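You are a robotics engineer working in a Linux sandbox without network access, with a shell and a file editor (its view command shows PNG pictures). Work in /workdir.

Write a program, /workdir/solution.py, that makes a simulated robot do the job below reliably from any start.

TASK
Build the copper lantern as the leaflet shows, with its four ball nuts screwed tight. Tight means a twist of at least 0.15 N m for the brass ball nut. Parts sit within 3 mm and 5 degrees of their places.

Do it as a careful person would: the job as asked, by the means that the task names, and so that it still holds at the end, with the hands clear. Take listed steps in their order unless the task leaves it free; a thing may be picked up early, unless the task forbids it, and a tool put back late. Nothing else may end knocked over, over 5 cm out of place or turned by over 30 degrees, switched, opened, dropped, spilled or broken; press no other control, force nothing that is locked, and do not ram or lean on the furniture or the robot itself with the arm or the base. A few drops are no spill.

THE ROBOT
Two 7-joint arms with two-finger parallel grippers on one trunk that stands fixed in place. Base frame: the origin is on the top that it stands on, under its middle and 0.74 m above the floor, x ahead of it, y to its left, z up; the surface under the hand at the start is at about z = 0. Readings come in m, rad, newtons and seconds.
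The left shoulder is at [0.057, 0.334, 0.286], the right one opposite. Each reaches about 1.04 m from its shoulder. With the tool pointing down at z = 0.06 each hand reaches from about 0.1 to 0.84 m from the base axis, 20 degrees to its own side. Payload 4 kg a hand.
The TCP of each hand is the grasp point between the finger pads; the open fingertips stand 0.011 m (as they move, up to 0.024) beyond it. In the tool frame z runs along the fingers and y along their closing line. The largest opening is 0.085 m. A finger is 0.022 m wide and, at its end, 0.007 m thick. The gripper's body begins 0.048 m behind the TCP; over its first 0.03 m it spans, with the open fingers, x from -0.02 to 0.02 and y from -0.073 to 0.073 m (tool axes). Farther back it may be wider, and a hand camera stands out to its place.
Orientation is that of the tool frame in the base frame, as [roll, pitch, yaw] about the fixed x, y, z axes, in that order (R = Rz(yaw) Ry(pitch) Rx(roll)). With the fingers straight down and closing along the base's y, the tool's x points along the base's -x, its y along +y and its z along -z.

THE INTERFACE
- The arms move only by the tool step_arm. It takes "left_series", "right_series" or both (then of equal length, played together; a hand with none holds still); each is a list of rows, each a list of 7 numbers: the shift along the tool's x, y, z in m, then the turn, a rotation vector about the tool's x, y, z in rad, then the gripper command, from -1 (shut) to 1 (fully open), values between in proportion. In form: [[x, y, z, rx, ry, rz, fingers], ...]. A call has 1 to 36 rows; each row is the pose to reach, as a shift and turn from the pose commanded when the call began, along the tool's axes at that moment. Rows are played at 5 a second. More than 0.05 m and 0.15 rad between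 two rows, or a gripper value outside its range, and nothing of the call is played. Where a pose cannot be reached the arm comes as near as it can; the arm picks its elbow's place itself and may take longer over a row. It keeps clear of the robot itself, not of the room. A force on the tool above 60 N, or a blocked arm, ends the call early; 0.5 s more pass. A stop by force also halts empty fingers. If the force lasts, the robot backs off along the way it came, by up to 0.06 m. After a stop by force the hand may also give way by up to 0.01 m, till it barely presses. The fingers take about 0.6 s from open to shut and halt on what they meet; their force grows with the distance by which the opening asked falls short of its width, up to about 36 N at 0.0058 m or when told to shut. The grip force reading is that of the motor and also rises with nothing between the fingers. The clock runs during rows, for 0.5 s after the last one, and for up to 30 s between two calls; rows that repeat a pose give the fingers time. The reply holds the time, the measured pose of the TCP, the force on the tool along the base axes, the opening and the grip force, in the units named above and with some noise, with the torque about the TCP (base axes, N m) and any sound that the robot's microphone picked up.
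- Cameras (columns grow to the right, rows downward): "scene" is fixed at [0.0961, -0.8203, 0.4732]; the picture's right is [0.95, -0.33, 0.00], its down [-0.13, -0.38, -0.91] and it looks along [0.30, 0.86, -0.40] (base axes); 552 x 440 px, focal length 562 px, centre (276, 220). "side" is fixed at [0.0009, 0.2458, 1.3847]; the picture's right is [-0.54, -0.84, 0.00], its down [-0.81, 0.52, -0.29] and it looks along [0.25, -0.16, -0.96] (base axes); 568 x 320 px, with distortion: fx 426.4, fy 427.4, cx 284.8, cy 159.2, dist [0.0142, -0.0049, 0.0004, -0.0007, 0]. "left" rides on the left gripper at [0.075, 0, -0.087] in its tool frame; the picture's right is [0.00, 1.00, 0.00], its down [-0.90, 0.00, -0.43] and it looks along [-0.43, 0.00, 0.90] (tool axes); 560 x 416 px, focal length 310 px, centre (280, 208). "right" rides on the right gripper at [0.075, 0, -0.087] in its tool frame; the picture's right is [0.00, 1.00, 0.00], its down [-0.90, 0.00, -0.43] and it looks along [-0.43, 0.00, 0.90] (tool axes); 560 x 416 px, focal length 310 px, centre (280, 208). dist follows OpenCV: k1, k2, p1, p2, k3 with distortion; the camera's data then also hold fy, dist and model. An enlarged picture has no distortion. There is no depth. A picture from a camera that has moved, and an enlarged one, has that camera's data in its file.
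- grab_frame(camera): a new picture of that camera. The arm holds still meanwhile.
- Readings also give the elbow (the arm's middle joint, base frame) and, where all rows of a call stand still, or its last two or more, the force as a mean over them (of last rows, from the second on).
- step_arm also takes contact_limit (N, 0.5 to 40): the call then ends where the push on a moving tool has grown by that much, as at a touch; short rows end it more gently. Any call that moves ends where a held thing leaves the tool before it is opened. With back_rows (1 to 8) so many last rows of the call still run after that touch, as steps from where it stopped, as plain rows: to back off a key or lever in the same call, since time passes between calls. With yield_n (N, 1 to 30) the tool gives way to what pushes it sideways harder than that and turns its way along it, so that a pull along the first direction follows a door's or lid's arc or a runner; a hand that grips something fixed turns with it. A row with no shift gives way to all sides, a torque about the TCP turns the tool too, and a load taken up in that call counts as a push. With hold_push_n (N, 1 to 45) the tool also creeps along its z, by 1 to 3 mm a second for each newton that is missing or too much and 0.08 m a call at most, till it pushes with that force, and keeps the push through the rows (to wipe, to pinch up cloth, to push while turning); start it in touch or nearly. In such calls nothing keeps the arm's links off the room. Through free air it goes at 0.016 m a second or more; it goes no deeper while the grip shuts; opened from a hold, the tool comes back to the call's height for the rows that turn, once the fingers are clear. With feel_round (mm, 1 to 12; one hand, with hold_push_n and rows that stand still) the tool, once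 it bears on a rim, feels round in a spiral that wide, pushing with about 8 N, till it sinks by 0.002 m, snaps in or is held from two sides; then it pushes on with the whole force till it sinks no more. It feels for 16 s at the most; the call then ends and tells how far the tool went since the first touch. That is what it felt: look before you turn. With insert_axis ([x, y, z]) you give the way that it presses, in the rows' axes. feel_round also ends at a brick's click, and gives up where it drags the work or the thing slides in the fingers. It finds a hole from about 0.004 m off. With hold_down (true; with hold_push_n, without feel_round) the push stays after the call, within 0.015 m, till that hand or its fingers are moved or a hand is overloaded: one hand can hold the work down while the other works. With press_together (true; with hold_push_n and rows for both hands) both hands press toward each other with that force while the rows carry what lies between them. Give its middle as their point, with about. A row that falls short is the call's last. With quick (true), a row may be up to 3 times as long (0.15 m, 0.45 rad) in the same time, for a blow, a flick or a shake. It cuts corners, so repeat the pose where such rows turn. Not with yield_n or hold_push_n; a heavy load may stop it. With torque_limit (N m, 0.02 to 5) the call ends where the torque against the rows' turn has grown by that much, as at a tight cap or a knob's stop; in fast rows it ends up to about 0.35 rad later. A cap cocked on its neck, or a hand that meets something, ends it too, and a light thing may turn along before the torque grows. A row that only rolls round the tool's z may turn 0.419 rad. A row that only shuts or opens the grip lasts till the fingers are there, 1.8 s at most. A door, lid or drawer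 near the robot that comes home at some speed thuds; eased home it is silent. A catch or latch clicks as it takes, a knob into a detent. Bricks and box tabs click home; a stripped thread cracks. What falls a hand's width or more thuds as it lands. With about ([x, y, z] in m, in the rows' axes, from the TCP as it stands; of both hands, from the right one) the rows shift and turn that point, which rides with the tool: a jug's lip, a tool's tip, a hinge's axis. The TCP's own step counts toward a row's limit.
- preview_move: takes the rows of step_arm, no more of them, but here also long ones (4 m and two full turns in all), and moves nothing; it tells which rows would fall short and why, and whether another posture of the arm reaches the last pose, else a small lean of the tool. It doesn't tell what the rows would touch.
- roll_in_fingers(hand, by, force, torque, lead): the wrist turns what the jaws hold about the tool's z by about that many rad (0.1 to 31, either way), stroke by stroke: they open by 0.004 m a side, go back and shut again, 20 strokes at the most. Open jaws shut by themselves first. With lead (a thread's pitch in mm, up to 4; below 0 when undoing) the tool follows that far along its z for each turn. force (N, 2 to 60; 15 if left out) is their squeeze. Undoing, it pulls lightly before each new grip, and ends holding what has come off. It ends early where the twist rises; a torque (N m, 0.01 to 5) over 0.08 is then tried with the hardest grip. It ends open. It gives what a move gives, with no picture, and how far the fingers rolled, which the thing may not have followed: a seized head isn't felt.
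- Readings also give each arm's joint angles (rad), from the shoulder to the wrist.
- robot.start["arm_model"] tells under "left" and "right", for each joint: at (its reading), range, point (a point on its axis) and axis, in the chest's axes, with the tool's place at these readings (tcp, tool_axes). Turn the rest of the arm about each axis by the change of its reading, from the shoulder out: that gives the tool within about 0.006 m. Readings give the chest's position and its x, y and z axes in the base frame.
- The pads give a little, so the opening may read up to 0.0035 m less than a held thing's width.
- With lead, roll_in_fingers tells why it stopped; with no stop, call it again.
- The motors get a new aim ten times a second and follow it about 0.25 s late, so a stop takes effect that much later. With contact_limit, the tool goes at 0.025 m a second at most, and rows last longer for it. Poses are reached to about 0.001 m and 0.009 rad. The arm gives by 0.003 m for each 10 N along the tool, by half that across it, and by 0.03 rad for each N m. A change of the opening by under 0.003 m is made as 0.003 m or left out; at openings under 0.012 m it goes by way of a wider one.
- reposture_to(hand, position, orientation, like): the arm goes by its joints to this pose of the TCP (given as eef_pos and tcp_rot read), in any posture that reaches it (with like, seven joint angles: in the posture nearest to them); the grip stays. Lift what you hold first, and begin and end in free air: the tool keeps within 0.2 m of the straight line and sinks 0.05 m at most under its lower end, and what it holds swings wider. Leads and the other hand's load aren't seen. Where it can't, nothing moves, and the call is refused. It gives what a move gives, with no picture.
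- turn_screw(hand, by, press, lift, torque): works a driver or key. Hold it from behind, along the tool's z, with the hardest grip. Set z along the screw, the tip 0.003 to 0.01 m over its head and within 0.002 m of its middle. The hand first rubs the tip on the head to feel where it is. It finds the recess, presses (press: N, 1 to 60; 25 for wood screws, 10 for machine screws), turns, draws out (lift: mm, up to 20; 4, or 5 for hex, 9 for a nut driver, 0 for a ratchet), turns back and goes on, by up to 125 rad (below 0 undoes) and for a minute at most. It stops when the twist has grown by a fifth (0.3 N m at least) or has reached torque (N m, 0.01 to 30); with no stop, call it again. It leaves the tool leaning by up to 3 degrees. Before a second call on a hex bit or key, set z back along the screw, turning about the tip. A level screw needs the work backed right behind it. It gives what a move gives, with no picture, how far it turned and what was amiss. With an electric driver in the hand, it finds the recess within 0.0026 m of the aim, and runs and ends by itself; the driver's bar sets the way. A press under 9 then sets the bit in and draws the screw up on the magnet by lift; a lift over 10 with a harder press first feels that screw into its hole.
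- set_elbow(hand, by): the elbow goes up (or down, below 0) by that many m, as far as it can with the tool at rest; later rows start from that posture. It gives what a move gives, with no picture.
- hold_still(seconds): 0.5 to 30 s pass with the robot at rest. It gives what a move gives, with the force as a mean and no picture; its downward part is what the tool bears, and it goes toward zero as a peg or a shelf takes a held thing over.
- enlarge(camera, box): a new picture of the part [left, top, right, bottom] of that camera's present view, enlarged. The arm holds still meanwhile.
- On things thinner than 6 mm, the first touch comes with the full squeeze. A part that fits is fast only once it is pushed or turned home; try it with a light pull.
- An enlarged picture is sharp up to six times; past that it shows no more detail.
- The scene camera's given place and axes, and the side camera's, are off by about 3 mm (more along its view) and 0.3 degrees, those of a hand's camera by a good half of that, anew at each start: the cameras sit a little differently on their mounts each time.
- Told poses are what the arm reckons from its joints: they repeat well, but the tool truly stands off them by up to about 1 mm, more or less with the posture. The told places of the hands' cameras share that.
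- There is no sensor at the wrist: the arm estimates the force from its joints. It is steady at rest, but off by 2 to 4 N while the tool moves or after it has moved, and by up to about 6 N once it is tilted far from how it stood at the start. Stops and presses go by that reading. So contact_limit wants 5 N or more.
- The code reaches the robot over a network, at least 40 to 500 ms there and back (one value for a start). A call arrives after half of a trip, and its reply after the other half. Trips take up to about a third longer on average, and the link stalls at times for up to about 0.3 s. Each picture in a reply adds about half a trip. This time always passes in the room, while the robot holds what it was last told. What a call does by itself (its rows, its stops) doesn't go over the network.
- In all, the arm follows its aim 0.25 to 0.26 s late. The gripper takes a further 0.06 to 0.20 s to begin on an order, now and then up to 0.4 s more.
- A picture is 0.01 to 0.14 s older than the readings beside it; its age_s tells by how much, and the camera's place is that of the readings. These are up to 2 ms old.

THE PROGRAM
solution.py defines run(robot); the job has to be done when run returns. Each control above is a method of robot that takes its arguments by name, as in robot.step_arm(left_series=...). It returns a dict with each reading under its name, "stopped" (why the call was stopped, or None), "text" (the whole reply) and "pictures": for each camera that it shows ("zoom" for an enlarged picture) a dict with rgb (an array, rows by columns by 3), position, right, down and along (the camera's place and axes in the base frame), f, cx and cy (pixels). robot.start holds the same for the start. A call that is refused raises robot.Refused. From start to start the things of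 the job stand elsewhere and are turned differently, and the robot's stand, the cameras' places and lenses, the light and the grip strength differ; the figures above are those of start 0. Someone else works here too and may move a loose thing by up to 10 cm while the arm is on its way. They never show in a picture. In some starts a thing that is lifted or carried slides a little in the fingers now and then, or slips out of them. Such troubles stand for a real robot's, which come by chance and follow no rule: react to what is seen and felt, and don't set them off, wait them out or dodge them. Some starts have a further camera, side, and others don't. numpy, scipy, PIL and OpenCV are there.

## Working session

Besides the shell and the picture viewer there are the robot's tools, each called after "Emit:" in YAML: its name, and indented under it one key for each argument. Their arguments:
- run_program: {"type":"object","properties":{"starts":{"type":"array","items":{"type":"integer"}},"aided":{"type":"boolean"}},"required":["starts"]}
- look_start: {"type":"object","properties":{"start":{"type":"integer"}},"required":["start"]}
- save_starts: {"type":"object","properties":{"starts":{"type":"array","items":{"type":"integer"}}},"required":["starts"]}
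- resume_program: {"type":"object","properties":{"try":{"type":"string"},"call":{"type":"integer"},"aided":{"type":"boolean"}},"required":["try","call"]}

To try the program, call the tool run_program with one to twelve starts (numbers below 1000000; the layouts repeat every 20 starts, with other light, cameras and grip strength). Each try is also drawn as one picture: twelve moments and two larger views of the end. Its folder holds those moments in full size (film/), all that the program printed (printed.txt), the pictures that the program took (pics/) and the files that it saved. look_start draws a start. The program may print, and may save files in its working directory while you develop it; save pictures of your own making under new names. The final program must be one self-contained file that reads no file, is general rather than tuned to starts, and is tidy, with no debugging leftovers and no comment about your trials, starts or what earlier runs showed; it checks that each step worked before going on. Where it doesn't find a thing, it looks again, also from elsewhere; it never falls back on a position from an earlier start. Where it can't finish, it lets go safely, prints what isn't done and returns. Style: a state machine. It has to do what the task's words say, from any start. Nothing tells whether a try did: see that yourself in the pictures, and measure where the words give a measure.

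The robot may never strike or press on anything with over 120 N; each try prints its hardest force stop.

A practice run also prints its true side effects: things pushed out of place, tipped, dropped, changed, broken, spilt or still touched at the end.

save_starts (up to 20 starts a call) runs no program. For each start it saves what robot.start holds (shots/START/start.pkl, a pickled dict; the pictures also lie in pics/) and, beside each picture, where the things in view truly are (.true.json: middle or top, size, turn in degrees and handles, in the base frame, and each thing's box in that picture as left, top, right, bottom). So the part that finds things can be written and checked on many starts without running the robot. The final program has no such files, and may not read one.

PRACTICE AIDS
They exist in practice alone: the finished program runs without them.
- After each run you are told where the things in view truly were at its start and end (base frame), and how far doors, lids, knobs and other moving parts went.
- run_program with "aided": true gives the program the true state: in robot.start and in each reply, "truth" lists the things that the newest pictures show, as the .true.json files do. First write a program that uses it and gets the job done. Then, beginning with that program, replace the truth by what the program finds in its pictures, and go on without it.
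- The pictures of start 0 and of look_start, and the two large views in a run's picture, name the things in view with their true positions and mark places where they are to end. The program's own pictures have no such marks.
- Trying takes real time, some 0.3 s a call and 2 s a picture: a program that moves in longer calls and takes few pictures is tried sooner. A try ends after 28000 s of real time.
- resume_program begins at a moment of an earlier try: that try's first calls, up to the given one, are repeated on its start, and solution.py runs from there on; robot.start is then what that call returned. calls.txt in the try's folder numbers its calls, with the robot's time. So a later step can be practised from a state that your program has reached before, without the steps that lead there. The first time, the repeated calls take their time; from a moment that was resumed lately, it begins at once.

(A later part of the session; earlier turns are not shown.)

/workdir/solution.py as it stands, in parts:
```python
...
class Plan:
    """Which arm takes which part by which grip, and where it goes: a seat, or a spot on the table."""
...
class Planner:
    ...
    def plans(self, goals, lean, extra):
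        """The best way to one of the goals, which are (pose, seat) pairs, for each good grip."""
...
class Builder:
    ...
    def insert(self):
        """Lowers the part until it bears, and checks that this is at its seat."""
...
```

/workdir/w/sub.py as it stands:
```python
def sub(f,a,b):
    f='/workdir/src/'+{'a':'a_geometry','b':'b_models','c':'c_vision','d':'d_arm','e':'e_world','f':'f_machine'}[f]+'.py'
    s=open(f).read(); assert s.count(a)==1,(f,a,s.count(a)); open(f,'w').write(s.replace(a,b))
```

```bash
cd /workdir; cat src/d_arm*; cat w/harness.py; tail -5 solution.py
```

```text
# ---------------------------------------------------------------- arms

UPPER_ARM, FOREARM, HAND_LENGTH = 0.4208, 0.3143, 0.31
WIDEST = 0.085
LONGEST_CALL = 36
SETTLING_ROWS = 4
STEEP = np.radians(41)      # a greater lean takes the wrist through its straight position
PITCH = 1 * MM


def tool_pose(position, heading, lean=0.0):
    """Fingers down, the camera standing out toward `heading`, the fingers leaning that way too."""
    return upright(*position, heading) @ pose(turn=(np.pi, 0, 0)) @ pose(turn=(0, lean, 0))


def heading_of(tool):
    return np.arctan2(tool[0, 1], -tool[1, 1])


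def lean_of(tool):
    return np.arctan2(tool[2, 0], -tool[2, 2])


def plumb(tool):
    return tool_pose(tool[:3, 3], heading_of(tool))


def hanging(tool):
    """The pose on the way to or from a steep lean: the fingers straight down from about the same wrist."""
    return shifted(plumb(tool), -HAND_LENGTH * tool[:3, 2] * (1, 1, 0) + 0.06 * UP) if lean_of(tool) > STEEP else tool


def blend(start, end, share):
    return shifted(start @ pose(turn=share * turn_of(inv(start) @ end)), share * (end - start)[:3, 3])


def straight(start, end, stride=0.04):
    """Poses along the straight way from one pose to another."""
    count = int(max(norm((end - start)[:3, 3]) / stride, norm(turn_of(inv(start) @ end)) / 0.12)) + 1
    return [blend(start, end, k / count) for k in range(1, count + 1)]


def nearest_on(path, T):
    """The pose on a path that lies nearest to T."""
    options = []
    for a, b in zip(path, path[1:]):
        way = b[:3, 3] - a[:3, 3]
        options.append(blend(a, b, np.clip((T - a)[:3, 3] @ way / max(way @ way, 1e-12), 0, 1)))
    return min(options, key=lambda option: mismatch(option, T))


def mismatch(A, B):
    """One length for how far two poses differ in place and turn."""
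    return norm(A[:3, 3] - B[:3, 3]) + 0.1 * norm(turn_of(inv(A) @ B))


class Arm:
    """One arm with its gripper and camera. `at` is the measured pose and `aim` the commanded one."""

    def __init__(self, robot, side):
        self.robot, self.side = robot, side
        self.sign = 1 if side == "left" else -1
        self.shoulder = np.array([0.057, 0.334 * self.sign, 0.286])
        self.read(robot.start)
        self.aim, self.asked = self.at, WIDEST
        self.missed = []            # poses that it has fallen short of
        self.lens = Lens(robot.start["pictures"][side], self.at)
        self.parking = tool_pose((0.33, 0.55 * self.sign, 0.38), -self.sign * (np.pi / 2 - 0.2))

    def read(self, reply):
        turn = Rotation.from_euler("xyz", reply[self.side + "_tcp_rot"]).as_rotvec()
        self.at = pose(reply[self.side + "_eef_pos"], turn)
        self.opening = reply[self.side + "_grip_width"]
        self.joints = np.array(reply[self.side + "_joint angles"])
        return reply

    # ------------------------------------------------------------ reach

    def posture(self, tool):
        """Joint angles for a pose with the elbow on top, and the span from shoulder to wrist."""
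        wrist = tool[:3, 3] - HAND_LENGTH * tool[:3, 2] - self.shoulder
        azimuth, span = np.arctan2(wrist[1], wrist[0]), norm(wrist)
        elbow = np.arccos(np.clip((span ** 2 - UPPER_ARM ** 2 - FOREARM ** 2) / (2 * UPPER_ARM * FOREARM), -1, 1))
        lift = np.arccos(wrist[2] / span) - np.arctan2(FOREARM * np.sin(elbow), UPPER_ARM + FOREARM * np.cos(elbow))
        hand = inv(upright(yaw=azimuth) @ pose(turn=(0, lift + elbow, 0))) @ tool
        swivel = wrap(np.arctan2(hand[1, 2], hand[0, 2]), np.pi)
        hand = upright(yaw=-swivel) @ hand
        bend, roll = np.arctan2(hand[0, 2], hand[2, 2]), np.arctan2(-hand[1, 0], -hand[1, 1])
        return np.array([-azimuth, lift, 0, elbow, swivel, bend, roll]) * ([self.sign, 1] * 4)[:7], span

    def strain(self, tool):
        """How near a pose comes to the arm's limits: 0 at ease, infinite out of reach."""
        joints, span = self.posture(tool)
        spare = np.array([(span - 0.252) / 0.03, (0.722 - span) / 0.04, (1.95 - abs(joints[5])) / 0.3,
                          (2.85 - abs(joints[6])) / 0.4, (1.3 - abs(joints[4])) / 0.8, (2.1 - abs(joints[0])) / 0.3])
        misses = sum(2 + 4 * (mismatch(tool, T) < 0.07) for T in self.missed if apart(tool, T) < 0.04)
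        return np.inf if spare.min() < 0 else (np.maximum(1 - spare, 0) ** 2).sum() + misses

    def way(self, start, end):
        """A path through free air that keeps off the shoulder and never winds the wrist past its stop."""
        ends, rolls = [], []
        for tool in (start, end):
            rolls.append(inv(tool_pose(tool[:3, 3], heading_of(tool), lean_of(tool))) @ tool)
            x, y, _ = tool[:3, 3] - HAND_LENGTH * tool[:3, 2] - self.shoulder
            azimuth = np.arctan2(y, x)
            ends.append((np.hypot(x, y), azimuth, tool[2, 3], wrap(heading_of(tool) - azimuth), lean_of(tool)))
        first, last = np.array(ends)
        if start is self.aim:
            first[3] = wrap(first[3] + self.sign * self.joints[6]) - self.sign * self.joints[6]
        sweep, nearest = last[1] - first[1], min(first[0], last[0], 0.32)

        def between(share):
            radius, azimuth, z, twist, lean = first + (last - first) * share
            radius = max(radius * np.cos(sweep / 2) / max(np.cos((share - 0.5) * sweep), 1e-3), nearest)
            tool = tool_pose((0, 0, z), azimuth + twist, lean)
            tool[:2, 3] = self.shoulder[:2] + radius * np.array([np.cos(azimuth), np.sin(azimuth)])
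            tool = tool @ blend(*rolls, share)
            return shifted(tool, HAND_LENGTH * tool[:3, 2] * (1, 1, 0))

        for count in itertools.count(2, 2):
            shares = np.linspace(0, 1, count + 1)[1:-1]
            path = [between(s - np.sin(2 * np.pi * s) / (4 * np.pi)) for s in shares] + [end]
            steps = [inv(a) @ b for a, b in zip([start] + path, path)]
            if all(norm(D[:3, 3]) < 0.047 and norm(turn_of(D)) < 0.145 for D in steps) or count > 200:
                return path

    def round_about(self, point):
        """Four poses with the camera on all sides of a point, or as near to that as the arm gets."""
        way = point[:2] - self.shoulder[:2]
        x, y = self.shoulder[:2] + unit(way) * np.clip(norm(way), 0.2, 0.64)
        return [tool_pose((x, y, point[2]), np.arctan2(way[1], way[0]) + self.sign * twist)
                for twist in (-2.2, -0.75, 0.75, 2.2)]

    def can_follow(self, stations):
        """Asks the robot whether the arm gets through these poses, one after the other."""
        stations = [hanging(T) for T in stations]
        ways = [self.way(a, b) for a, b in zip([self.aim] + stations, stations)]
        path = [T for way in ways for T in way[::-(len(way) // (LONGEST_CALL // len(ways)) + 1)][::-1]]
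        try:
            reply = self.robot.preview_move(**{self.side + "_series": self.rows(path)})
        except self.robot.Refused:
            return True
        return "every row is in reach" in reply["text"]

    # ------------------------------------------------------------ moves

    def rows(self, path):
        """The rows for a path; their turns run on past half a turn without a jump."""
        rows, turn = [], np.zeros(3)
        for D in (inv(self.aim) @ T for T in path):
            turn = min(turn_of(D), turn_of(D) - 2 * np.pi * unit(turn_of(D)), key=lambda option: norm(option - turn))
            rows.append([*D[:3, 3].tolist(), *turn.tolist(), 2 * self.asked / WIDEST - 1])
        return rows

    def play(self, path, **options):
        """Follows a list of poses; returns why the arm stopped early, or None."""
        while path:
            rows = list(itertools.takewhile(lambda row: norm(row[3:6]) < 3, self.rows(path[:LONGEST_CALL])))
            played, path = [self.aim] + path[:len(rows)], path[len(rows):]
            reply = self.read(self.robot.step_arm(**{self.side + "_series": rows}, **options))
            self.aim = nearest_on(played, self.at) if reply["stopped"] else played[-1]
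            if mismatch(self.aim, self.at) > 0.012:
                self.aim = self.at
                self.missed.append((played + path)[-1])
                return reply["stopped"] or "the arm fell short"
            if reply["stopped"]:
                return reply["stopped"]
        return None

    def follow(self, path, **options):
        stop = self.play(path, **options)
        if stop:
            raise Trouble(f"{self.side} arm: {stop}")

    def settle_at(self, tool):
        """At rest in free air the tool follows its aim closely, so what remains is a slip in `aim`."""
        slip = mismatch(self.aim, self.at)
        self.aim = blend(self.aim, self.at, 1 if slip > 2 * MM else 0.3)
        if slip > 2 * MM:
            self.follow(straight(self.aim, tool) + [tool] * SETTLING_ROWS)

    def swing(self, tool):
        """Goes through free air and comes to rest. Steep leans are reached by the joints, or the wrist may flip."""
        if lean_of(self.aim) > STEEP:
            self.reposture(hanging(self.aim))
        if lean_of(tool) > STEEP:
            self.swing(hanging(tool))
            self.reposture(tool)
        self.follow(self.way(self.aim, tool) + [tool] * SETTLING_ROWS)
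        self.settle_at(tool)

    def slide(self, tool, stride=0.03):
        """Goes straight and comes to rest."""
        self.follow(straight(self.aim, tool, stride) + [tool] * SETTLING_ROWS)
        self.settle_at(tool)

    def nudge(self, by):
        self.follow([shifted(self.aim, by)] * SETTLING_ROWS)

    def feel(self, path, force):
        """Follows a path until the hand meets this force; returns whether it did."""
        stop = self.play(path + path[-1:] * SETTLING_ROWS, contact_limit=force)
        if stop and "as much as was asked" not in stop:
            raise Trouble(f"{self.side} arm: {stop}")
        return bool(stop)

    def rise_to(self, z):
        """Goes straight up, gently at first, and comes to rest."""
        rise = z - self.aim[2, 3]
        if rise > 2 * MM:
            eased, top = raised(self.aim, min(rise, 0.016)), raised(self.aim, rise)
            self.follow(straight(self.aim, eased, 0.0045) + straight(eased, top, 0.025) + [top] * SETTLING_ROWS)
            self.settle_at(top)

    def grip(self, opening):
        self.asked = opening
        self.follow([self.aim] * 4)

    def roll(self, by, torque):
        """Turns a nut on; returns how far the fingers rolled and whether they met the torque."""
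        reply = self.read(self.robot.roll_in_fingers(hand=self.side, by=by, force=20, torque=torque, lead=PITCH / MM))
        self.aim, self.asked = self.at, self.opening
        return reply["fingers rolled"], "the torque asked" in (reply["stopped"] or "")

    def raise_elbow(self):
        with contextlib.suppress(self.robot.Refused):
            self.read(self.robot.set_elbow(hand=self.side, by=0.3))

    def park(self):
        """Goes out of the other arm's way, and puts the elbow back on top."""
        if mismatch(self.aim, self.parking) < 0.01:
            return
        self.swing(self.parking)
        if np.abs(self.joints - self.posture(self.parking)[0]).max() > 0.6:
            self.reposture(self.parking)

    def reposture(self, tool):
        """Goes to a pose by the joints, if the robot finds a way: elbow on top and wrist unwound."""
        with contextlib.suppress(self.robot.Refused):
            self.robot.reposture_to(hand=self.side, position=tool[:3, 3].tolist(), like=self.posture(tool)[0].tolist(),
                                    orientation=Rotation.from_matrix(tool[:3, :3]).as_euler("xyz").tolist())
            self.read(self.robot.hold_still(seconds=1))
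            self.aim = self.at

    def look(self, points=None, margin=0.01):
        """A picture of the hand camera, enlarged round some points if they are given."""
        whole = self.lens.size
        corner, size = np.zeros(2), whole
        if points is not None:
            seen = apply(inv(self.at @ self.lens.mount @ self.lens.error), points)
            depths = np.maximum(seen[:, 2:], 0.03)
            low = np.clip(((seen[:, :2] - margin) / depths).min(axis=0) * self.lens.f + whole / 2, 0, whole)
            high = np.clip(((seen[:, :2] + margin) / depths).max(axis=0) * self.lens.f + whole / 2, 0, whole)
            size = whole * np.clip(((high - low) / whole).max(), 1 / 5, 1)
            corner = np.clip((low + high - size) / 2, 0, whole - size)
        reply = self.robot.enlarge(camera=self.side, box=[round(v) for v in (*corner, *(corner + size))])
        return View(reply["pictures"]["zoom"], self.lens, self.at, max(self.opening, 7 * MM))

# ================= dev harness (never part of the final program)
import pickle as _pk, os as _os, time as _time, traceback as _tb, glob as _glob
np.set_printoptions(precision=2, suppress=True, linewidth=200)
_LOG = []
def _log(*a):
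    _LOG.append(' '.join(map(str, a)))
    if _ECHO[0]: print(_LOG[-1])
    else:
        with open('log.txt', 'a') as f: f.write(_LOG[-1] + '\n')
_ECHO = [False]
_SHARED = {k: v for k, v in globals().items() if isinstance(v, Shape)}
_SHARED.update({'job%d' % i: j for i, j in enumerate(LEAFLET)})
class _P(_pk.Pickler):
    def persistent_id(s, o):
        if isinstance(o, (_Rec, _Replay)): return 'robot'
        if isinstance(o, (Shape, Job)):
            for k, v in _SHARED.items():
                if v is o: return k
        if isinstance(o, State): return 'state:' + o.name
        if isinstance(o, type) and o.__name__ in globals() and globals()[o.__name__] is o: return 'class:' + o.__name__
class _U(_pk.Unpickler):
    def persistent_load(s, k):
        if k.startswith('class:'): return globals()[k[6:]]
        return s.robot if k == 'robot' else State[k[6:]] if k.startswith('state:') else _SHARED[k]
def _load(path, robot):
    u = _U(open(path, 'rb')); u.robot = robot; return u.load()
class _Rec:
    def __init__(s, robot, n=0): s.r, s.n, s.start, s.Refused, s.clock = robot, n, robot.start, robot.Refused, 0; s.save(robot.start, 'start', {})
    def save(s, r, name, kw):
        r = dict(r); r['pictures'] = {k: {**p, 'rgb': cv2.imencode('.png', p['rgb'])[1]} for k, p in (r.get('pictures') or {}).items()}
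        with open('rec.pkl', 'ab') as f: _pk.dump((s.n, name, r), f)
    def __getattr__(s, name):
        def call(**kw):
            s.n += 1
            try: r = getattr(s.r, name)(**kw)
            except s.Refused as e:
                _log('  #%d REFUSED %s %s' % (s.n, name, e)); s.save({'refused': str(e)}, name, kw); raise
            s.clock = r.get('clock', s.clock); s.save(r, name, kw)
            if name in ('roll_in_fingers', 'preview_move', 'set_elbow') or r.get('stopped') or 'sound' in r['text'] or 'heard' in r['text']:
                t = [l for l in r['text'].split('\n') if not l.startswith(('left_', 'right_', 'chest', 'clock', 'left joints', 'right joints'))]
                if t != ['every row is in reach']: _log('  #%d %s: %s' % (s.n, name, ' | '.join(t).replace('; the commanded pose now lies on the row\'s line, as far along as the tool got', '')[:420]))
            return r
        return call
class _Replay:
    class Refused(Exception): pass
    def __init__(s, folder, n=None):
        s.items = {}; f = open(folder + '/rec.pkl', 'rb'); s.clock = 0
        try:
            while True: k, name, r = _pk.load(f); s.items[k] = (name, r)
        except EOFError: pass
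        s.n = min(s.items) if n is None else n; s.start = s.get(min(s.items))
    def get(s, k):
        r = dict(s.items[k][1]); r['pictures'] = {c: {**p, 'rgb': cv2.imdecode(p['rgb'], 1)} for c, p in r['pictures'].items()}; return r
    def __getattr__(s, name):
        def call(**kw):
            k = s.n + 1
            while k in s.items and s.items[k][0] != name and s.items[k][0] in ('step_arm', 'preview_move'): k += 1
            if k not in s.items: raise KeyboardInterrupt('end of record')
            if s.items[k][0] != name: return s.get(max(j for j in s.items if j <= s.n and s.items[j][0] == name))
            s.n = k; r = s.get(k); s.clock = r.get('clock', s.clock)
            if 'refused' in r: raise s.Refused(r['refused'])
            return r
        return call
_DEPTH = [0]; _ROBOT = [None]; _FITS = []
def _watch(fn, quiet=False):
    def g(*a, **k):
        _DEPTH[0] += 1
        try: m = fn(*a, **k)
        finally: _DEPTH[0] -= 1
        if not _DEPTH[0] and not quiet:
            shape, start, views = a[:3]; A = views[0].tool[:3, :3]
            _log('  #%d %s %s %.2f/%d d' % (_ROBOT[0].n, fn.__name__, shape.name, m.share, m.count), A.T @ (m.T - start)[:3, 3] * 1e3, A.T @ start[:3, :3] @ turn_of(inv(start) @ m.T) * 1e3)
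            if _ECHO[0]: _FITS.append((_ROBOT[0].n, shape, start, views, m, a, k))
        return m
    return g
fit, locate, detect = _watch(fit), _watch(locate), _watch(detect, True)
def _drive(builder, state, robot, save=True, until=None):
    _ROBOT[0] = robot
    while state is not State.DONE:
        if save:
            _os.makedirs('ck', exist_ok=True); room = builder.world.room
            if room is not None: builder.world.room = room.astype(np.float16) if state is State.CHOOSE else None
            _P(open('ck/%04d_%s.pkl' % (robot.n, state.name), 'wb')).dump((builder, state)); builder.world.room = room
        p = builder.plan
        _log('#%d t=%.0f %s' % (robot.n, robot.clock, state.name), *([p.job.shape.name, p.arm.side, 'cost %.1f lean %.0f' % (p.cost, np.degrees(lean_of(p.grip))), 'staging' * (p.seat is None), p.thing.T[:3, 3] * 1e3] if state is State.APPROACH else []))
        if until and until(builder, state): return state
        state = builder.step(state)
    return state
def _restore(folder, call, robot):
    files = sorted(_glob.glob(folder + '/ck/%04d_*.pkl' % call), key=_os.path.getmtime); builder, state = _load(files[-1], robot)
    if builder.world.room is None:
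        fs = [f for f in sorted(_glob.glob(folder + '/ck/*_CHOOSE.pkl')) if int(_os.path.basename(f)[:4]) <= call]
        if fs: builder.world.room = _load(fs[-1], robot)[0].world.room
    pass
    return builder, state
_print = print
def print(*a):
    _print(*a)
    if not _ECHO[0]:
        with open('log.txt', 'a') as f: f.write('>> ' + ' '.join(map(str, a)) + '\n')
def run(robot):
    resume = globals().get('_RESUME')
    rec = _Rec(robot, resume[1] if resume else 0)
    builder, state = _restore('/workdir/runs/' + resume[0], resume[1], rec) if resume else (Builder(rec), State.SURVEY)
    try:
        if '_experiment' in globals(): _ROBOT[0] = rec; return _experiment(builder, state, rec)
        _drive(builder, state, rec)
    except Exception:
        _log(_tb.format_exc()); raise
    finally:
        import resource; _log('PEAK %d MB' % (resource.getrusage(0).ru_maxrss // 1000))
    World.next_job = lambda self: job if self.free_seats(job) else None
    def done(b, st):
        if st is State.FINISH or b.surveys > 5: _log('END', len(b.world.fitted()), b.surveys); return True
    _drive(b, state, rec, until=done)
_X134 = None
```

```bash
cd /workdir; cat > /tmp/e.py <<'E'
import sys; sys.path.insert(0,'w')
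from sub import sub
sub('e', """            plans += [Plan(cost, arm, pane, grip, goal, None, job)] * (cost < np.inf)
        return sorted(plans, key=lambda plan: plan.cost)
""", """            plans.append(Plan(cost, arm, pane, grip, goal, None, job))
        return sorted((plan for plan in plans if plan.cost < np.inf), key=lambda plan: plan.cost)
""")
E
python3 /tmp/e.py; w/mk.sh "" "" w/x_pane.py; tail -3 solution.py; grep -n "PANE_RACK" -A6 src/b_models.py | head -40
```

```text
        if st is State.FINISH or b.surveys > 5: _log('END', len(b.world.fitted()), b.surveys); return True
    _drive(b, state, rec, until=done)
_X134 = None
207:PANE_RACK = Shape("pane rack", [rectangle(55, 100, 19, (10, 18))], [], [block(55, 100, 0, 19)], np.pi)
208-FRAME_REST = Shape("frame rest", [rectangle(8, 36, 12, (1, 14))], [],
209-                   [block(8, 60, 0, 12)] + [block(60, 8, 0, 12, (0, y)) for y in (-51, 51)], np.pi)
210-
211-# The robot's own stand: two arm pedestals with their shoulders, and the camera mast.
212-STAND = ([drum(49, 0, 220, (60, y)) for y in (-330, 330)] + [drum(62, 220, 340, (60, y)) for y in (-330, 330)]
213-         + [drum(59, 0, 85), block(98, 34, 83, 108, (-17, 0)), drum(23, 100, 800, (2, 0), (-180, 0))])
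```

Emit:
run_program:
  starts: [134,144,145,146,147,148,149,151]
  aided: true

```text
start 134: the program ran to its end; ended at 700 s after 212 calls; force stops 0; side effects: none; picture: runs/028_start134/film.png
truly, at the start (base frame, m): lantern base middle [0.195, -0.168, 0.073], turned -78.0 degrees; copper candle holder middle [0.014, -0.209, 0.018], turned -90.0 degrees; white tea light middle [0.099, -0.456, 0.01], turned 131.0 degrees; copper post middle [0.256, 0.167, 0.06], turned -93.0 degrees; amber pane middle [0.232, -0.296, 0.061], turned 2.0 degrees; copper post middle [0.253, 0.115, 0.06], turned -93.0 degrees; amber pane middle [0.233, -0.344, 0.061], turned 2.0 degrees; copper post middle [0.251, 0.064, 0.06], turned -93.0 degrees; amber pane middle [0.235, -0.392, 0.061], turned 2.0 degrees; copper post middle [0.248, 0.012, 0.06], turned -93.0 degrees; amber pane middle [0.237, -0.44, 0.061], turned 2.0 degrees; walnut top frame middle [0.363, 0.055, 0.017], turned -91.0 degrees; copper pyramid roof middle [0.351, -0.252, 0.037], turned 176.0 degrees; brass ball nut middle [0.123, 0.16, 0.012], turned 22.0 degrees; brass ball nut middle [0.353, -0.103, 0.012], turned -168.0 degrees; brass ball nut middle [0.203, 0.019, 0.022], turned 35.0 degrees
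truly, at the end (base frame, m): lantern base middle [0.195, -0.168, 0.073], turned -78.0 degrees; copper candle holder middle [0.195, -0.169, 0.038], turned -62.0 degrees; white tea light middle [0.099, -0.456, 0.01], turned 131.0 degrees; copper post middle [0.256, 0.167, 0.06], turned -93.0 degrees; amber pane middle [0.232, -0.296, 0.061], turned 2.0 degrees; copper post middle [0.253, 0.115, 0.06], turned -93.0 degrees; amber pane middle [0.233, -0.344, 0.061], turned 2.0 degrees; copper post middle [0.251, 0.064, 0.06], turned -93.0 degrees; amber pane middle [0.235, -0.392, 0.061], turned 2.0 degrees; copper post middle [0.248, 0.012, 0.06], turned -93.0 degrees; amber pane middle [0.237, -0.44, 0.061], turned 2.0 degrees; walnut top frame middle [0.363, 0.055, 0.017], turned -91.0 degrees; copper pyramid roof middle [0.351, -0.252, 0.037], turned 176.0 degrees; brass ball nut middle [0.123, 0.16, 0.012], turned 22.0 degrees; brass ball nut middle [0.353, -0.103, 0.012], turned -168.0 degrees; brass ball nut middle [0.203, 0.019, 0.022], turned 35.0 degrees
SURVEY: left arm: the arm fell short
CHOOSE: no candle holder was found
CHOOSE: no candle holder was found

start 144: the program ran to its end; ended at 564 s after 211 calls; force stops 0; side effects: none; picture: runs/028_start144/film.png
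truly, at the start (base frame, m): lantern base middle [0.345, 0.063, 0.073], turned -95.0 degrees; copper candle holder middle [0.142, -0.056, 0.018], turned -83.0 degrees; white tea light middle [0.473, 0.078, 0.01], turned -158.0 degrees; copper post middle [0.312, 0.397, 0.06], turned -100.0 degrees; amber pane middle [0.379, -0.082, 0.061], turned 0.0 degrees; copper post middle [0.303, 0.345, 0.06], turned -100.0 degrees; amber pane middle [0.379, -0.13, 0.061], turned 0.0 degrees; copper post middle [0.294, 0.294, 0.06], turned -100.0 degrees; amber pane middle [0.379, -0.178, 0.061], turned 0.0 degrees; copper post middle [0.285, 0.243, 0.06], turned -100.0 degrees; amber pane middle [0.379, -0.226, 0.061], turned 0.0 degrees; walnut top frame middle [0.459, 0.243, 0.017], turned -104.0 degrees; copper pyramid roof middle [0.437, -0.351, 0.037], turned -4.0 degrees; brass ball nut middle [0.195, 0.085, 0.012], turned -13.0 degrees; brass ball nut middle [0.436, 0.379, 0.012], turned -58.0 degrees; brass ball nut middle [0.248, -0.113, 0.012], turned 167.0 degrees
truly, at the end (base frame, m): lantern base middle [0.345, 0.063, 0.073], turned -95.0 degrees; copper candle holder middle [0.142, -0.056, 0.018], turned -83.0 degrees; white tea light middle [0.473, 0.078, 0.01], turned -158.0 degrees; copper post middle [0.312, 0.397, 0.06], turned -100.0 degrees; amber pane middle [0.379, -0.082, 0.061], turned 0.0 degrees; copper post middle [0.303, 0.345, 0.06], turned -100.0 degrees; amber pane middle [0.379, -0.13, 0.061], turned 0.0 degrees; copper post middle [0.294, 0.294, 0.06], turned -100.0 degrees; amber pane middle [0.379, -0.173, 0.061], turned 0.0 degrees; copper post middle [0.285, 0.243, 0.06], turned -100.0 degrees; amber pane middle [0.379, -0.195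, 0.07], turned 0.0 degrees; walnut top frame middle [0.459, 0.243, 0.017], turned -104.0 degrees; copper pyramid roof middle [0.437, -0.351, 0.037], turned -4.0 degrees; brass ball nut middle [0.195, 0.085, 0.012], turned -13.0 degrees; brass ball nut middle [0.436, 0.379, 0.012], turned -58.0 degrees; brass ball nut middle [0.248, -0.113, 0.012], turned 167.0 degrees
CARRY: FORCED drop (4.5, 0.12, 15)
CHOOSE: neither arm can move the pane
CHOOSE: neither arm can move the pane
CHOOSE: neither arm can move the pane
CHOOSE: neither arm can move the pane

start 145: the program ran to its end; ended at 725 s after 287 calls; force stops 0; side effects: none; picture: runs/028_start145/film.png
truly, at the start (base frame, m): lantern base middle [0.201, -0.075, 0.073], turned -107.0 degrees; copper candle holder middle [0.369, -0.08, 0.018], turned 73.0 degrees; white tea light middle [0.505, -0.457, 0.01], turned -78.0 degrees; copper post middle [0.367, 0.253, 0.06], turned -102.0 degrees; amber pane middle [0.35, -0.22, 0.061], turned -5.0 degrees; copper post middle [0.357, 0.202, 0.06], turned -102.0 degrees; amber pane middle [0.346, -0.268, 0.061], turned -5.0 degrees; copper post middle [0.346, 0.152, 0.06], turned -102.0 degrees; amber pane middle [0.342, -0.315, 0.061], turned -5.0 degrees; copper post middle [0.335, 0.101, 0.06], turned -102.0 degrees; amber pane middle [0.337, -0.363, 0.061], turned -5.0 degrees; walnut top frame middle [0.483, 0.12, 0.017], turned -92.0 degrees; copper pyramid roof middle [0.481, -0.247, 0.037], turned 170.0 degrees; brass ball nut middle [0.126, 0.192, 0.012], turned 50.0 degrees; brass ball nut middle [0.46, -0.069, 0.012], turned -117.0 degrees; brass ball nut middle [0.522, -0.014, 0.012], turned -84.0 degrees
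truly, at the end (base frame, m): lantern base middle [0.201, -0.075, 0.073], turned -107.0 degrees; copper candle holder middle [0.369, -0.08, 0.018], turned 73.0 degrees; white tea light middle [0.505, -0.457, 0.01], turned -78.0 degrees; copper post middle [0.367, 0.253, 0.06], turned -102.0 degrees; amber pane middle [0.151, -0.061, 0.069], turned 73.0 degrees; copper post middle [0.357, 0.202, 0.06], turned -102.0 degrees; amber pane middle [0.25, -0.09, 0.069], turned 73.0 degrees; copper post middle [0.346, 0.152, 0.06], turned -102.0 degrees; amber pane middle [0.186, -0.125, 0.069], turned -17.0 degrees; copper post middle [0.335, 0.101, 0.06], turned -102.0 degrees; amber pane middle [0.215, -0.025, 0.069], turned -17.0 degrees; walnut top frame middle [0.483, 0.12, 0.017], turned -92.0 degrees; copper pyramid roof middle [0.481, -0.247, 0.037], turned 170.0 degrees; brass ball nut middle [0.126, 0.192, 0.012], turned 50.0 degrees; brass ball nut middle [0.46, -0.069, 0.012], turned -117.0 degrees; brass ball nut middle [0.522, -0.014, 0.012], turned -84.0 degrees
CARRY: FORCED drop (6, 0.12, 15)
RECOVER: left arm: the arm fell short
RECOVER: left arm: the arm fell short
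RECOVER: left arm: the arm fell short
RECOVER: left arm: the arm fell short
SURVEY: left arm: the arm fell short

start 146: the program ran to its end; ended at 636 s after 240 calls; force stops 0; side effects: none; picture: runs/028_start146/film.png
truly, at the start (base frame, m): lantern base middle [0.28, -0.084, 0.073], turned -89.0 degrees; copper candle holder middle [0.154, -0.244, 0.018], turned -122.0 degrees; white tea light middle [0.293, -0.529, 0.01], turned -88.0 degrees; copper post middle [0.21, 0.208, 0.06], turned -83.0 degrees; amber pane middle [0.289, -0.208, 0.061], turned 1.0 degrees; copper post middle [0.216, 0.156, 0.06], turned -83.0 degrees; amber pane middle [0.29, -0.256, 0.061], turned 1.0 degrees; copper post middle [0.223, 0.105, 0.06], turned -83.0 degrees; amber pane middle [0.29, -0.304, 0.061], turned 1.0 degrees; copper post middle [0.229, 0.053, 0.06], turned -83.0 degrees; amber pane middle [0.291, -0.351, 0.061], turned 1.0 degrees; walnut top frame middle [0.402, 0.126, 0.017], turned -92.0 degrees; copper pyramid roof middle [0.43, -0.208, 0.037], turned -116.0 degrees; brass ball nut middle [0.422, -0.055, 0.012], turned 145.0 degrees; brass ball nut middle [0.288, 0.276, 0.012], turned -98.0 degrees; brass ball nut middle [0.124, -0.125, 0.012], turned 114.0 degrees
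truly, at the end (base frame, m): lantern base middle [0.28, -0.084, 0.073], turned -89.0 degrees; copper candle holder middle [0.154, -0.244, 0.018], turned -122.0 degrees; white tea light middle [0.293, -0.529, 0.01], turned -88.0 degrees; copper post middle [0.21, 0.208, 0.06], turned -83.0 degrees; amber pane middle [0.279, -0.032, 0.069], turned 1.0 degrees; copper post middle [0.216, 0.156, 0.06], turned -83.0 degrees; amber pane middle [0.282, -0.136, 0.069], turned 1.0 degrees; copper post middle [0.223, 0.105, 0.06], turned -83.0 degrees; amber pane middle [0.332, -0.083, 0.069], turned -88.0 degrees; copper post middle [0.229, 0.053, 0.06], turned -83.0 degrees; amber pane middle [0.228, -0.085, 0.069], turned 91.0 degrees; walnut top frame middle [0.402, 0.126, 0.017], turned -92.0 degrees; copper pyramid roof middle [0.43, -0.208, 0.037], turned -116.0 degrees; brass ball nut middle [0.422, -0.055, 0.012], turned 145.0 degrees; brass ball nut middle [0.288, 0.276, 0.012], turned -98.0 degrees; brass ball nut middle [0.124, -0.125, 0.012], turned 114.0 degrees
CARRY: FORCED drop (-5, 0.12, 15)

start 147: the program ran to its end; ended at 756 s after 306 calls; force stops 0; side effects: none; picture: runs/028_start147/film.png
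truly, at the start (base frame, m): lantern base middle [0.234, 0.025, 0.073], turned 153.0 degrees; copper candle holder middle [0.456, -0.021, 0.018], turned -113.0 degrees; white tea light middle [0.218, -0.126, 0.01], turned -138.0 degrees; copper post middle [0.316, 0.316, 0.06], turned -93.0 degrees; amber pane middle [0.351, -0.129, 0.061], turned -11.0 degrees; copper post middle [0.313, 0.264, 0.06], turned -93.0 degrees; amber pane middle [0.342, -0.176, 0.061], turned -11.0 degrees; copper post middle [0.31, 0.212, 0.06], turned -93.0 degrees; amber pane middle [0.333, -0.223, 0.061], turned -11.0 degrees; copper post middle [0.307, 0.16, 0.06], turned -93.0 degrees; amber pane middle [0.324, -0.27, 0.061], turned -11.0 degrees; walnut top frame middle [0.435, 0.178, 0.017], turned -79.0 degrees; copper pyramid roof middle [0.525, -0.342, 0.037], turned 64.0 degrees; brass ball nut middle [0.427, 0.304, 0.012], turned -79.0 degrees; brass ball nut middle [0.076, 0.069, 0.012], turned -118.0 degrees; brass ball nut middle [0.241, 0.169, 0.022], turned 63.0 degrees
truly, at the end (base frame, m): lantern base middle [0.234, 0.025, 0.073], turned 153.0 degrees; copper candle holder middle [0.456, -0.021, 0.018], turned -113.0 degrees; white tea light middle [0.218, -0.126, 0.01], turned -138.0 degrees; copper post middle [0.316, 0.316, 0.06], turned -93.0 degrees; amber pane middle [0.211, -0.021, 0.069], turned -27.0 degrees; copper post middle [0.313, 0.264, 0.06], turned -93.0 degrees; amber pane middle [0.257, 0.071, 0.069], turned -27.0 degrees; copper post middle [0.31, 0.212, 0.06], turned -93.0 degrees; amber pane middle [0.187, 0.048, 0.069], turned 63.0 degrees; copper post middle [0.307, 0.16, 0.06], turned -93.0 degrees; amber pane middle [0.28, 0.001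, 0.069], turned 63.0 degrees; walnut top frame middle [0.435, 0.178, 0.017], turned -79.0 degrees; copper pyramid roof middle [0.525, -0.342, 0.037], turned 64.0 degrees; brass ball nut middle [0.427, 0.304, 0.012], turned -79.0 degrees; brass ball nut middle [0.076, 0.069, 0.012], turned -118.0 degrees; brass ball nut middle [0.241, 0.169, 0.022], turned 63.0 degrees
CARRY: FORCED drop (9, 0.1, 15)
CHECK: the pane sits 2 mm off its place
CHECK: the pane sits 2 mm off its place

start 148: the program ran to its end; ended at 555 s after 238 calls; force stops 0; side effects: none; picture: runs/028_start148/film.png
truly, at the start (base frame, m): lantern base middle [0.3, -0.071, 0.073], turned -68.0 degrees; copper candle holder middle [0.47, -0.137, 0.018], turned 72.0 degrees; white tea light middle [0.359, -0.462, 0.01], turned 170.0 degrees; copper post middle [0.291, 0.304, 0.06], turned -88.0 degrees; amber pane middle [0.329, -0.222, 0.061], turned 2.0 degrees; copper post middle [0.293, 0.252, 0.06], turned -88.0 degrees; amber pane middle [0.331, -0.269, 0.061], turned 2.0 degrees; copper post middle [0.294, 0.2, 0.06], turned -88.0 degrees; amber pane middle [0.333, -0.317, 0.061], turned 2.0 degrees; copper post middle [0.296, 0.148, 0.06], turned -88.0 degrees; amber pane middle [0.335, -0.365, 0.061], turned 2.0 degrees; walnut top frame middle [0.471, 0.215, 0.017], turned -73.0 degrees; copper pyramid roof middle [0.492, -0.298, 0.037], turned 119.0 degrees; brass ball nut middle [0.257, 0.372, 0.012], turned -160.0 degrees; brass ball nut middle [0.291, 0.076, 0.012], turned 155.0 degrees; brass ball nut middle [0.223, 0.267, 0.022], turned 62.0 degrees
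truly, at the end (base frame, m): lantern base middle [0.3, -0.071, 0.073], turned -68.0 degrees; copper candle holder middle [0.47, -0.137, 0.018], turned 72.0 degrees; white tea light middle [0.359, -0.462, 0.01], turned 170.0 degrees; copper post middle [0.291, 0.304, 0.06], turned -88.0 degrees; amber pane middle [0.281, -0.023, 0.069], turned 22.0 degrees; copper post middle [0.293, 0.252, 0.06], turned -88.0 degrees; amber pane middle [0.32, -0.119, 0.069], turned 22.0 degrees; copper post middle [0.294, 0.2, 0.06], turned -88.0 degrees; amber pane middle [0.252, -0.09, 0.069], turned -68.0 degrees; copper post middle [0.296, 0.148, 0.06], turned -88.0 degrees; amber pane middle [0.348, -0.051, 0.069], turned -68.0 degrees; walnut top frame middle [0.471, 0.215, 0.017], turned -73.0 degrees; copper pyramid roof middle [0.492, -0.298, 0.037], turned 119.0 degrees; brass ball nut middle [0.257, 0.372, 0.012], turned -160.0 degrees; brass ball nut middle [0.291, 0.076, 0.012], turned 155.0 degrees; brass ball nut middle [0.223, 0.267, 0.022], turned 62.0 degrees
CARRY: FORCED drop (1.5, 0.03, 110)

start 149: the program ran to its end; ended at 468 s after 198 calls; force stops 0; side effects: none; picture: runs/028_start149/film.png
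truly, at the start (base frame, m): lantern base middle [0.354, -0.042, 0.073], turned -89.0 degrees; copper candle holder middle [0.497, 0.015, 0.018], turned 28.0 degrees; white tea light middle [0.473, -0.329, 0.01], turned -145.0 degrees; copper post middle [0.352, 0.273, 0.06], turned -90.0 degrees; amber pane middle [0.339, -0.173, 0.061], turned 9.0 degrees; copper post middle [0.352, 0.221, 0.06], turned -90.0 degrees; amber pane middle [0.347, -0.22, 0.061], turned 9.0 degrees; copper post middle [0.352, 0.169, 0.06], turned -90.0 degrees; amber pane middle [0.354, -0.267, 0.061], turned 9.0 degrees; copper post middle [0.352, 0.117, 0.06], turned -90.0 degrees; amber pane middle [0.362, -0.314, 0.061], turned 9.0 degrees; walnut top frame middle [0.468, 0.193, 0.017], turned -84.0 degrees; copper pyramid roof middle [0.567, -0.344, 0.037], turned -111.0 degrees; brass ball nut middle [0.21, 0.079, 0.012], turned 65.0 degrees; brass ball nut middle [0.106, 0.172, 0.012], turned 20.0 degrees; brass ball nut middle [0.211, -0.026, 0.012], turned 30.0 degrees
truly, at the end (base frame, m): lantern base middle [0.354, -0.042, 0.073], turned -89.0 degrees; copper candle holder middle [0.497, 0.015, 0.018], turned 28.0 degrees; white tea light middle [0.473, -0.329, 0.01], turned -145.0 degrees; copper post middle [0.352, 0.273, 0.06], turned -90.0 degrees; amber pane middle [0.355, -0.094, 0.069], turned 1.0 degrees; copper post middle [0.352, 0.221, 0.06], turned -90.0 degrees; amber pane middle [0.354, 0.011, 0.069], turned 1.0 degrees; copper post middle [0.352, 0.169, 0.06], turned -90.0 degrees; amber pane middle [0.406, -0.041, 0.069], turned 91.0 degrees; copper post middle [0.352, 0.117, 0.06], turned -90.0 degrees; amber pane middle [0.302, -0.043, 0.069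], turned 91.0 degrees; walnut top frame middle [0.468, 0.193, 0.017], turned -84.0 degrees; copper pyramid roof middle [0.567, -0.344, 0.037], turned -111.0 degrees; brass ball nut middle [0.21, 0.079, 0.012], turned 65.0 degrees; brass ball nut middle [0.106, 0.172, 0.012], turned 20.0 degrees; brass ball nut middle [0.211, -0.026, 0.012], turned 30.0 degrees
CARRY: FORCED drop (2.5, 0.03, 110)

start 151: the program ran to its end; ended at 554 s after 210 calls; force stops 0; side effects: none; picture: runs/028_start151/film.png
truly, at the start (base frame, m): lantern base middle [0.197, 0.046, 0.073], turned 128.0 degrees; copper candle holder middle [0.274, -0.139, 0.018], turned -112.0 degrees; white tea light middle [0.318, -0.247, 0.01], turned 103.0 degrees; copper post middle [0.351, 0.398, 0.06], turned -94.0 degrees; amber pane middle [0.469, -0.01, 0.061], turned -3.0 degrees; copper post middle [0.347, 0.346, 0.06], turned -94.0 degrees; amber pane middle [0.467, -0.058, 0.061], turned -3.0 degrees; copper post middle [0.343, 0.294, 0.06], turned -94.0 degrees; amber pane middle [0.464, -0.106, 0.061], turned -3.0 degrees; copper post middle [0.339, 0.242, 0.06], turned -94.0 degrees; amber pane middle [0.462, -0.153, 0.061], turned -3.0 degrees; walnut top frame middle [0.471, 0.267, 0.017], turned -93.0 degrees; copper pyramid roof middle [0.448, -0.347, 0.037], turned -102.0 degrees; brass ball nut middle [0.589, 0.338, 0.012], turned 17.0 degrees; brass ball nut middle [0.19, 0.461, 0.012], turned -153.0 degrees; brass ball nut middle [0.38, 0.125, 0.012], turned -5.0 degrees
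truly, at the end (base frame, m): lantern base middle [0.197, 0.046, 0.073], turned 128.0 degrees; copper candle holder middle [0.274, -0.139, 0.018], turned -112.0 degrees; white tea light middle [0.318, -0.247, 0.01], turned 103.0 degrees; copper post middle [0.351, 0.398, 0.06], turned -94.0 degrees; amber pane middle [0.466, -0.042, 0.07], turned -3.0 degrees; copper post middle [0.347, 0.346, 0.06], turned -94.0 degrees; amber pane middle [0.466, -0.063, 0.061], turned -3.0 degrees; copper post middle [0.343, 0.294, 0.06], turned -94.0 degrees; amber pane middle [0.464, -0.106, 0.061], turned -3.0 degrees; copper post middle [0.339, 0.242, 0.06], turned -94.0 degrees; amber pane middle [0.462, -0.153, 0.061], turned -3.0 degrees; walnut top frame middle [0.471, 0.267, 0.017], turned -93.0 degrees; copper pyramid roof middle [0.448, -0.347, 0.037], turned -102.0 degrees; brass ball nut middle [0.589, 0.338, 0.012], turned 17.0 degrees; brass ball nut middle [0.19, 0.461, 0.012], turned -153.0 degrees; brass ball nut middle [0.38, 0.125, 0.012], turned -5.0 degrees
CARRY: FORCED drop (5, 0.14, 15)
CHOOSE: neither arm can move the pane
CHOOSE: neither arm can move the pane
CHOOSE: neither arm can move the pane
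CHOOSE: neither arm can move the pane
```

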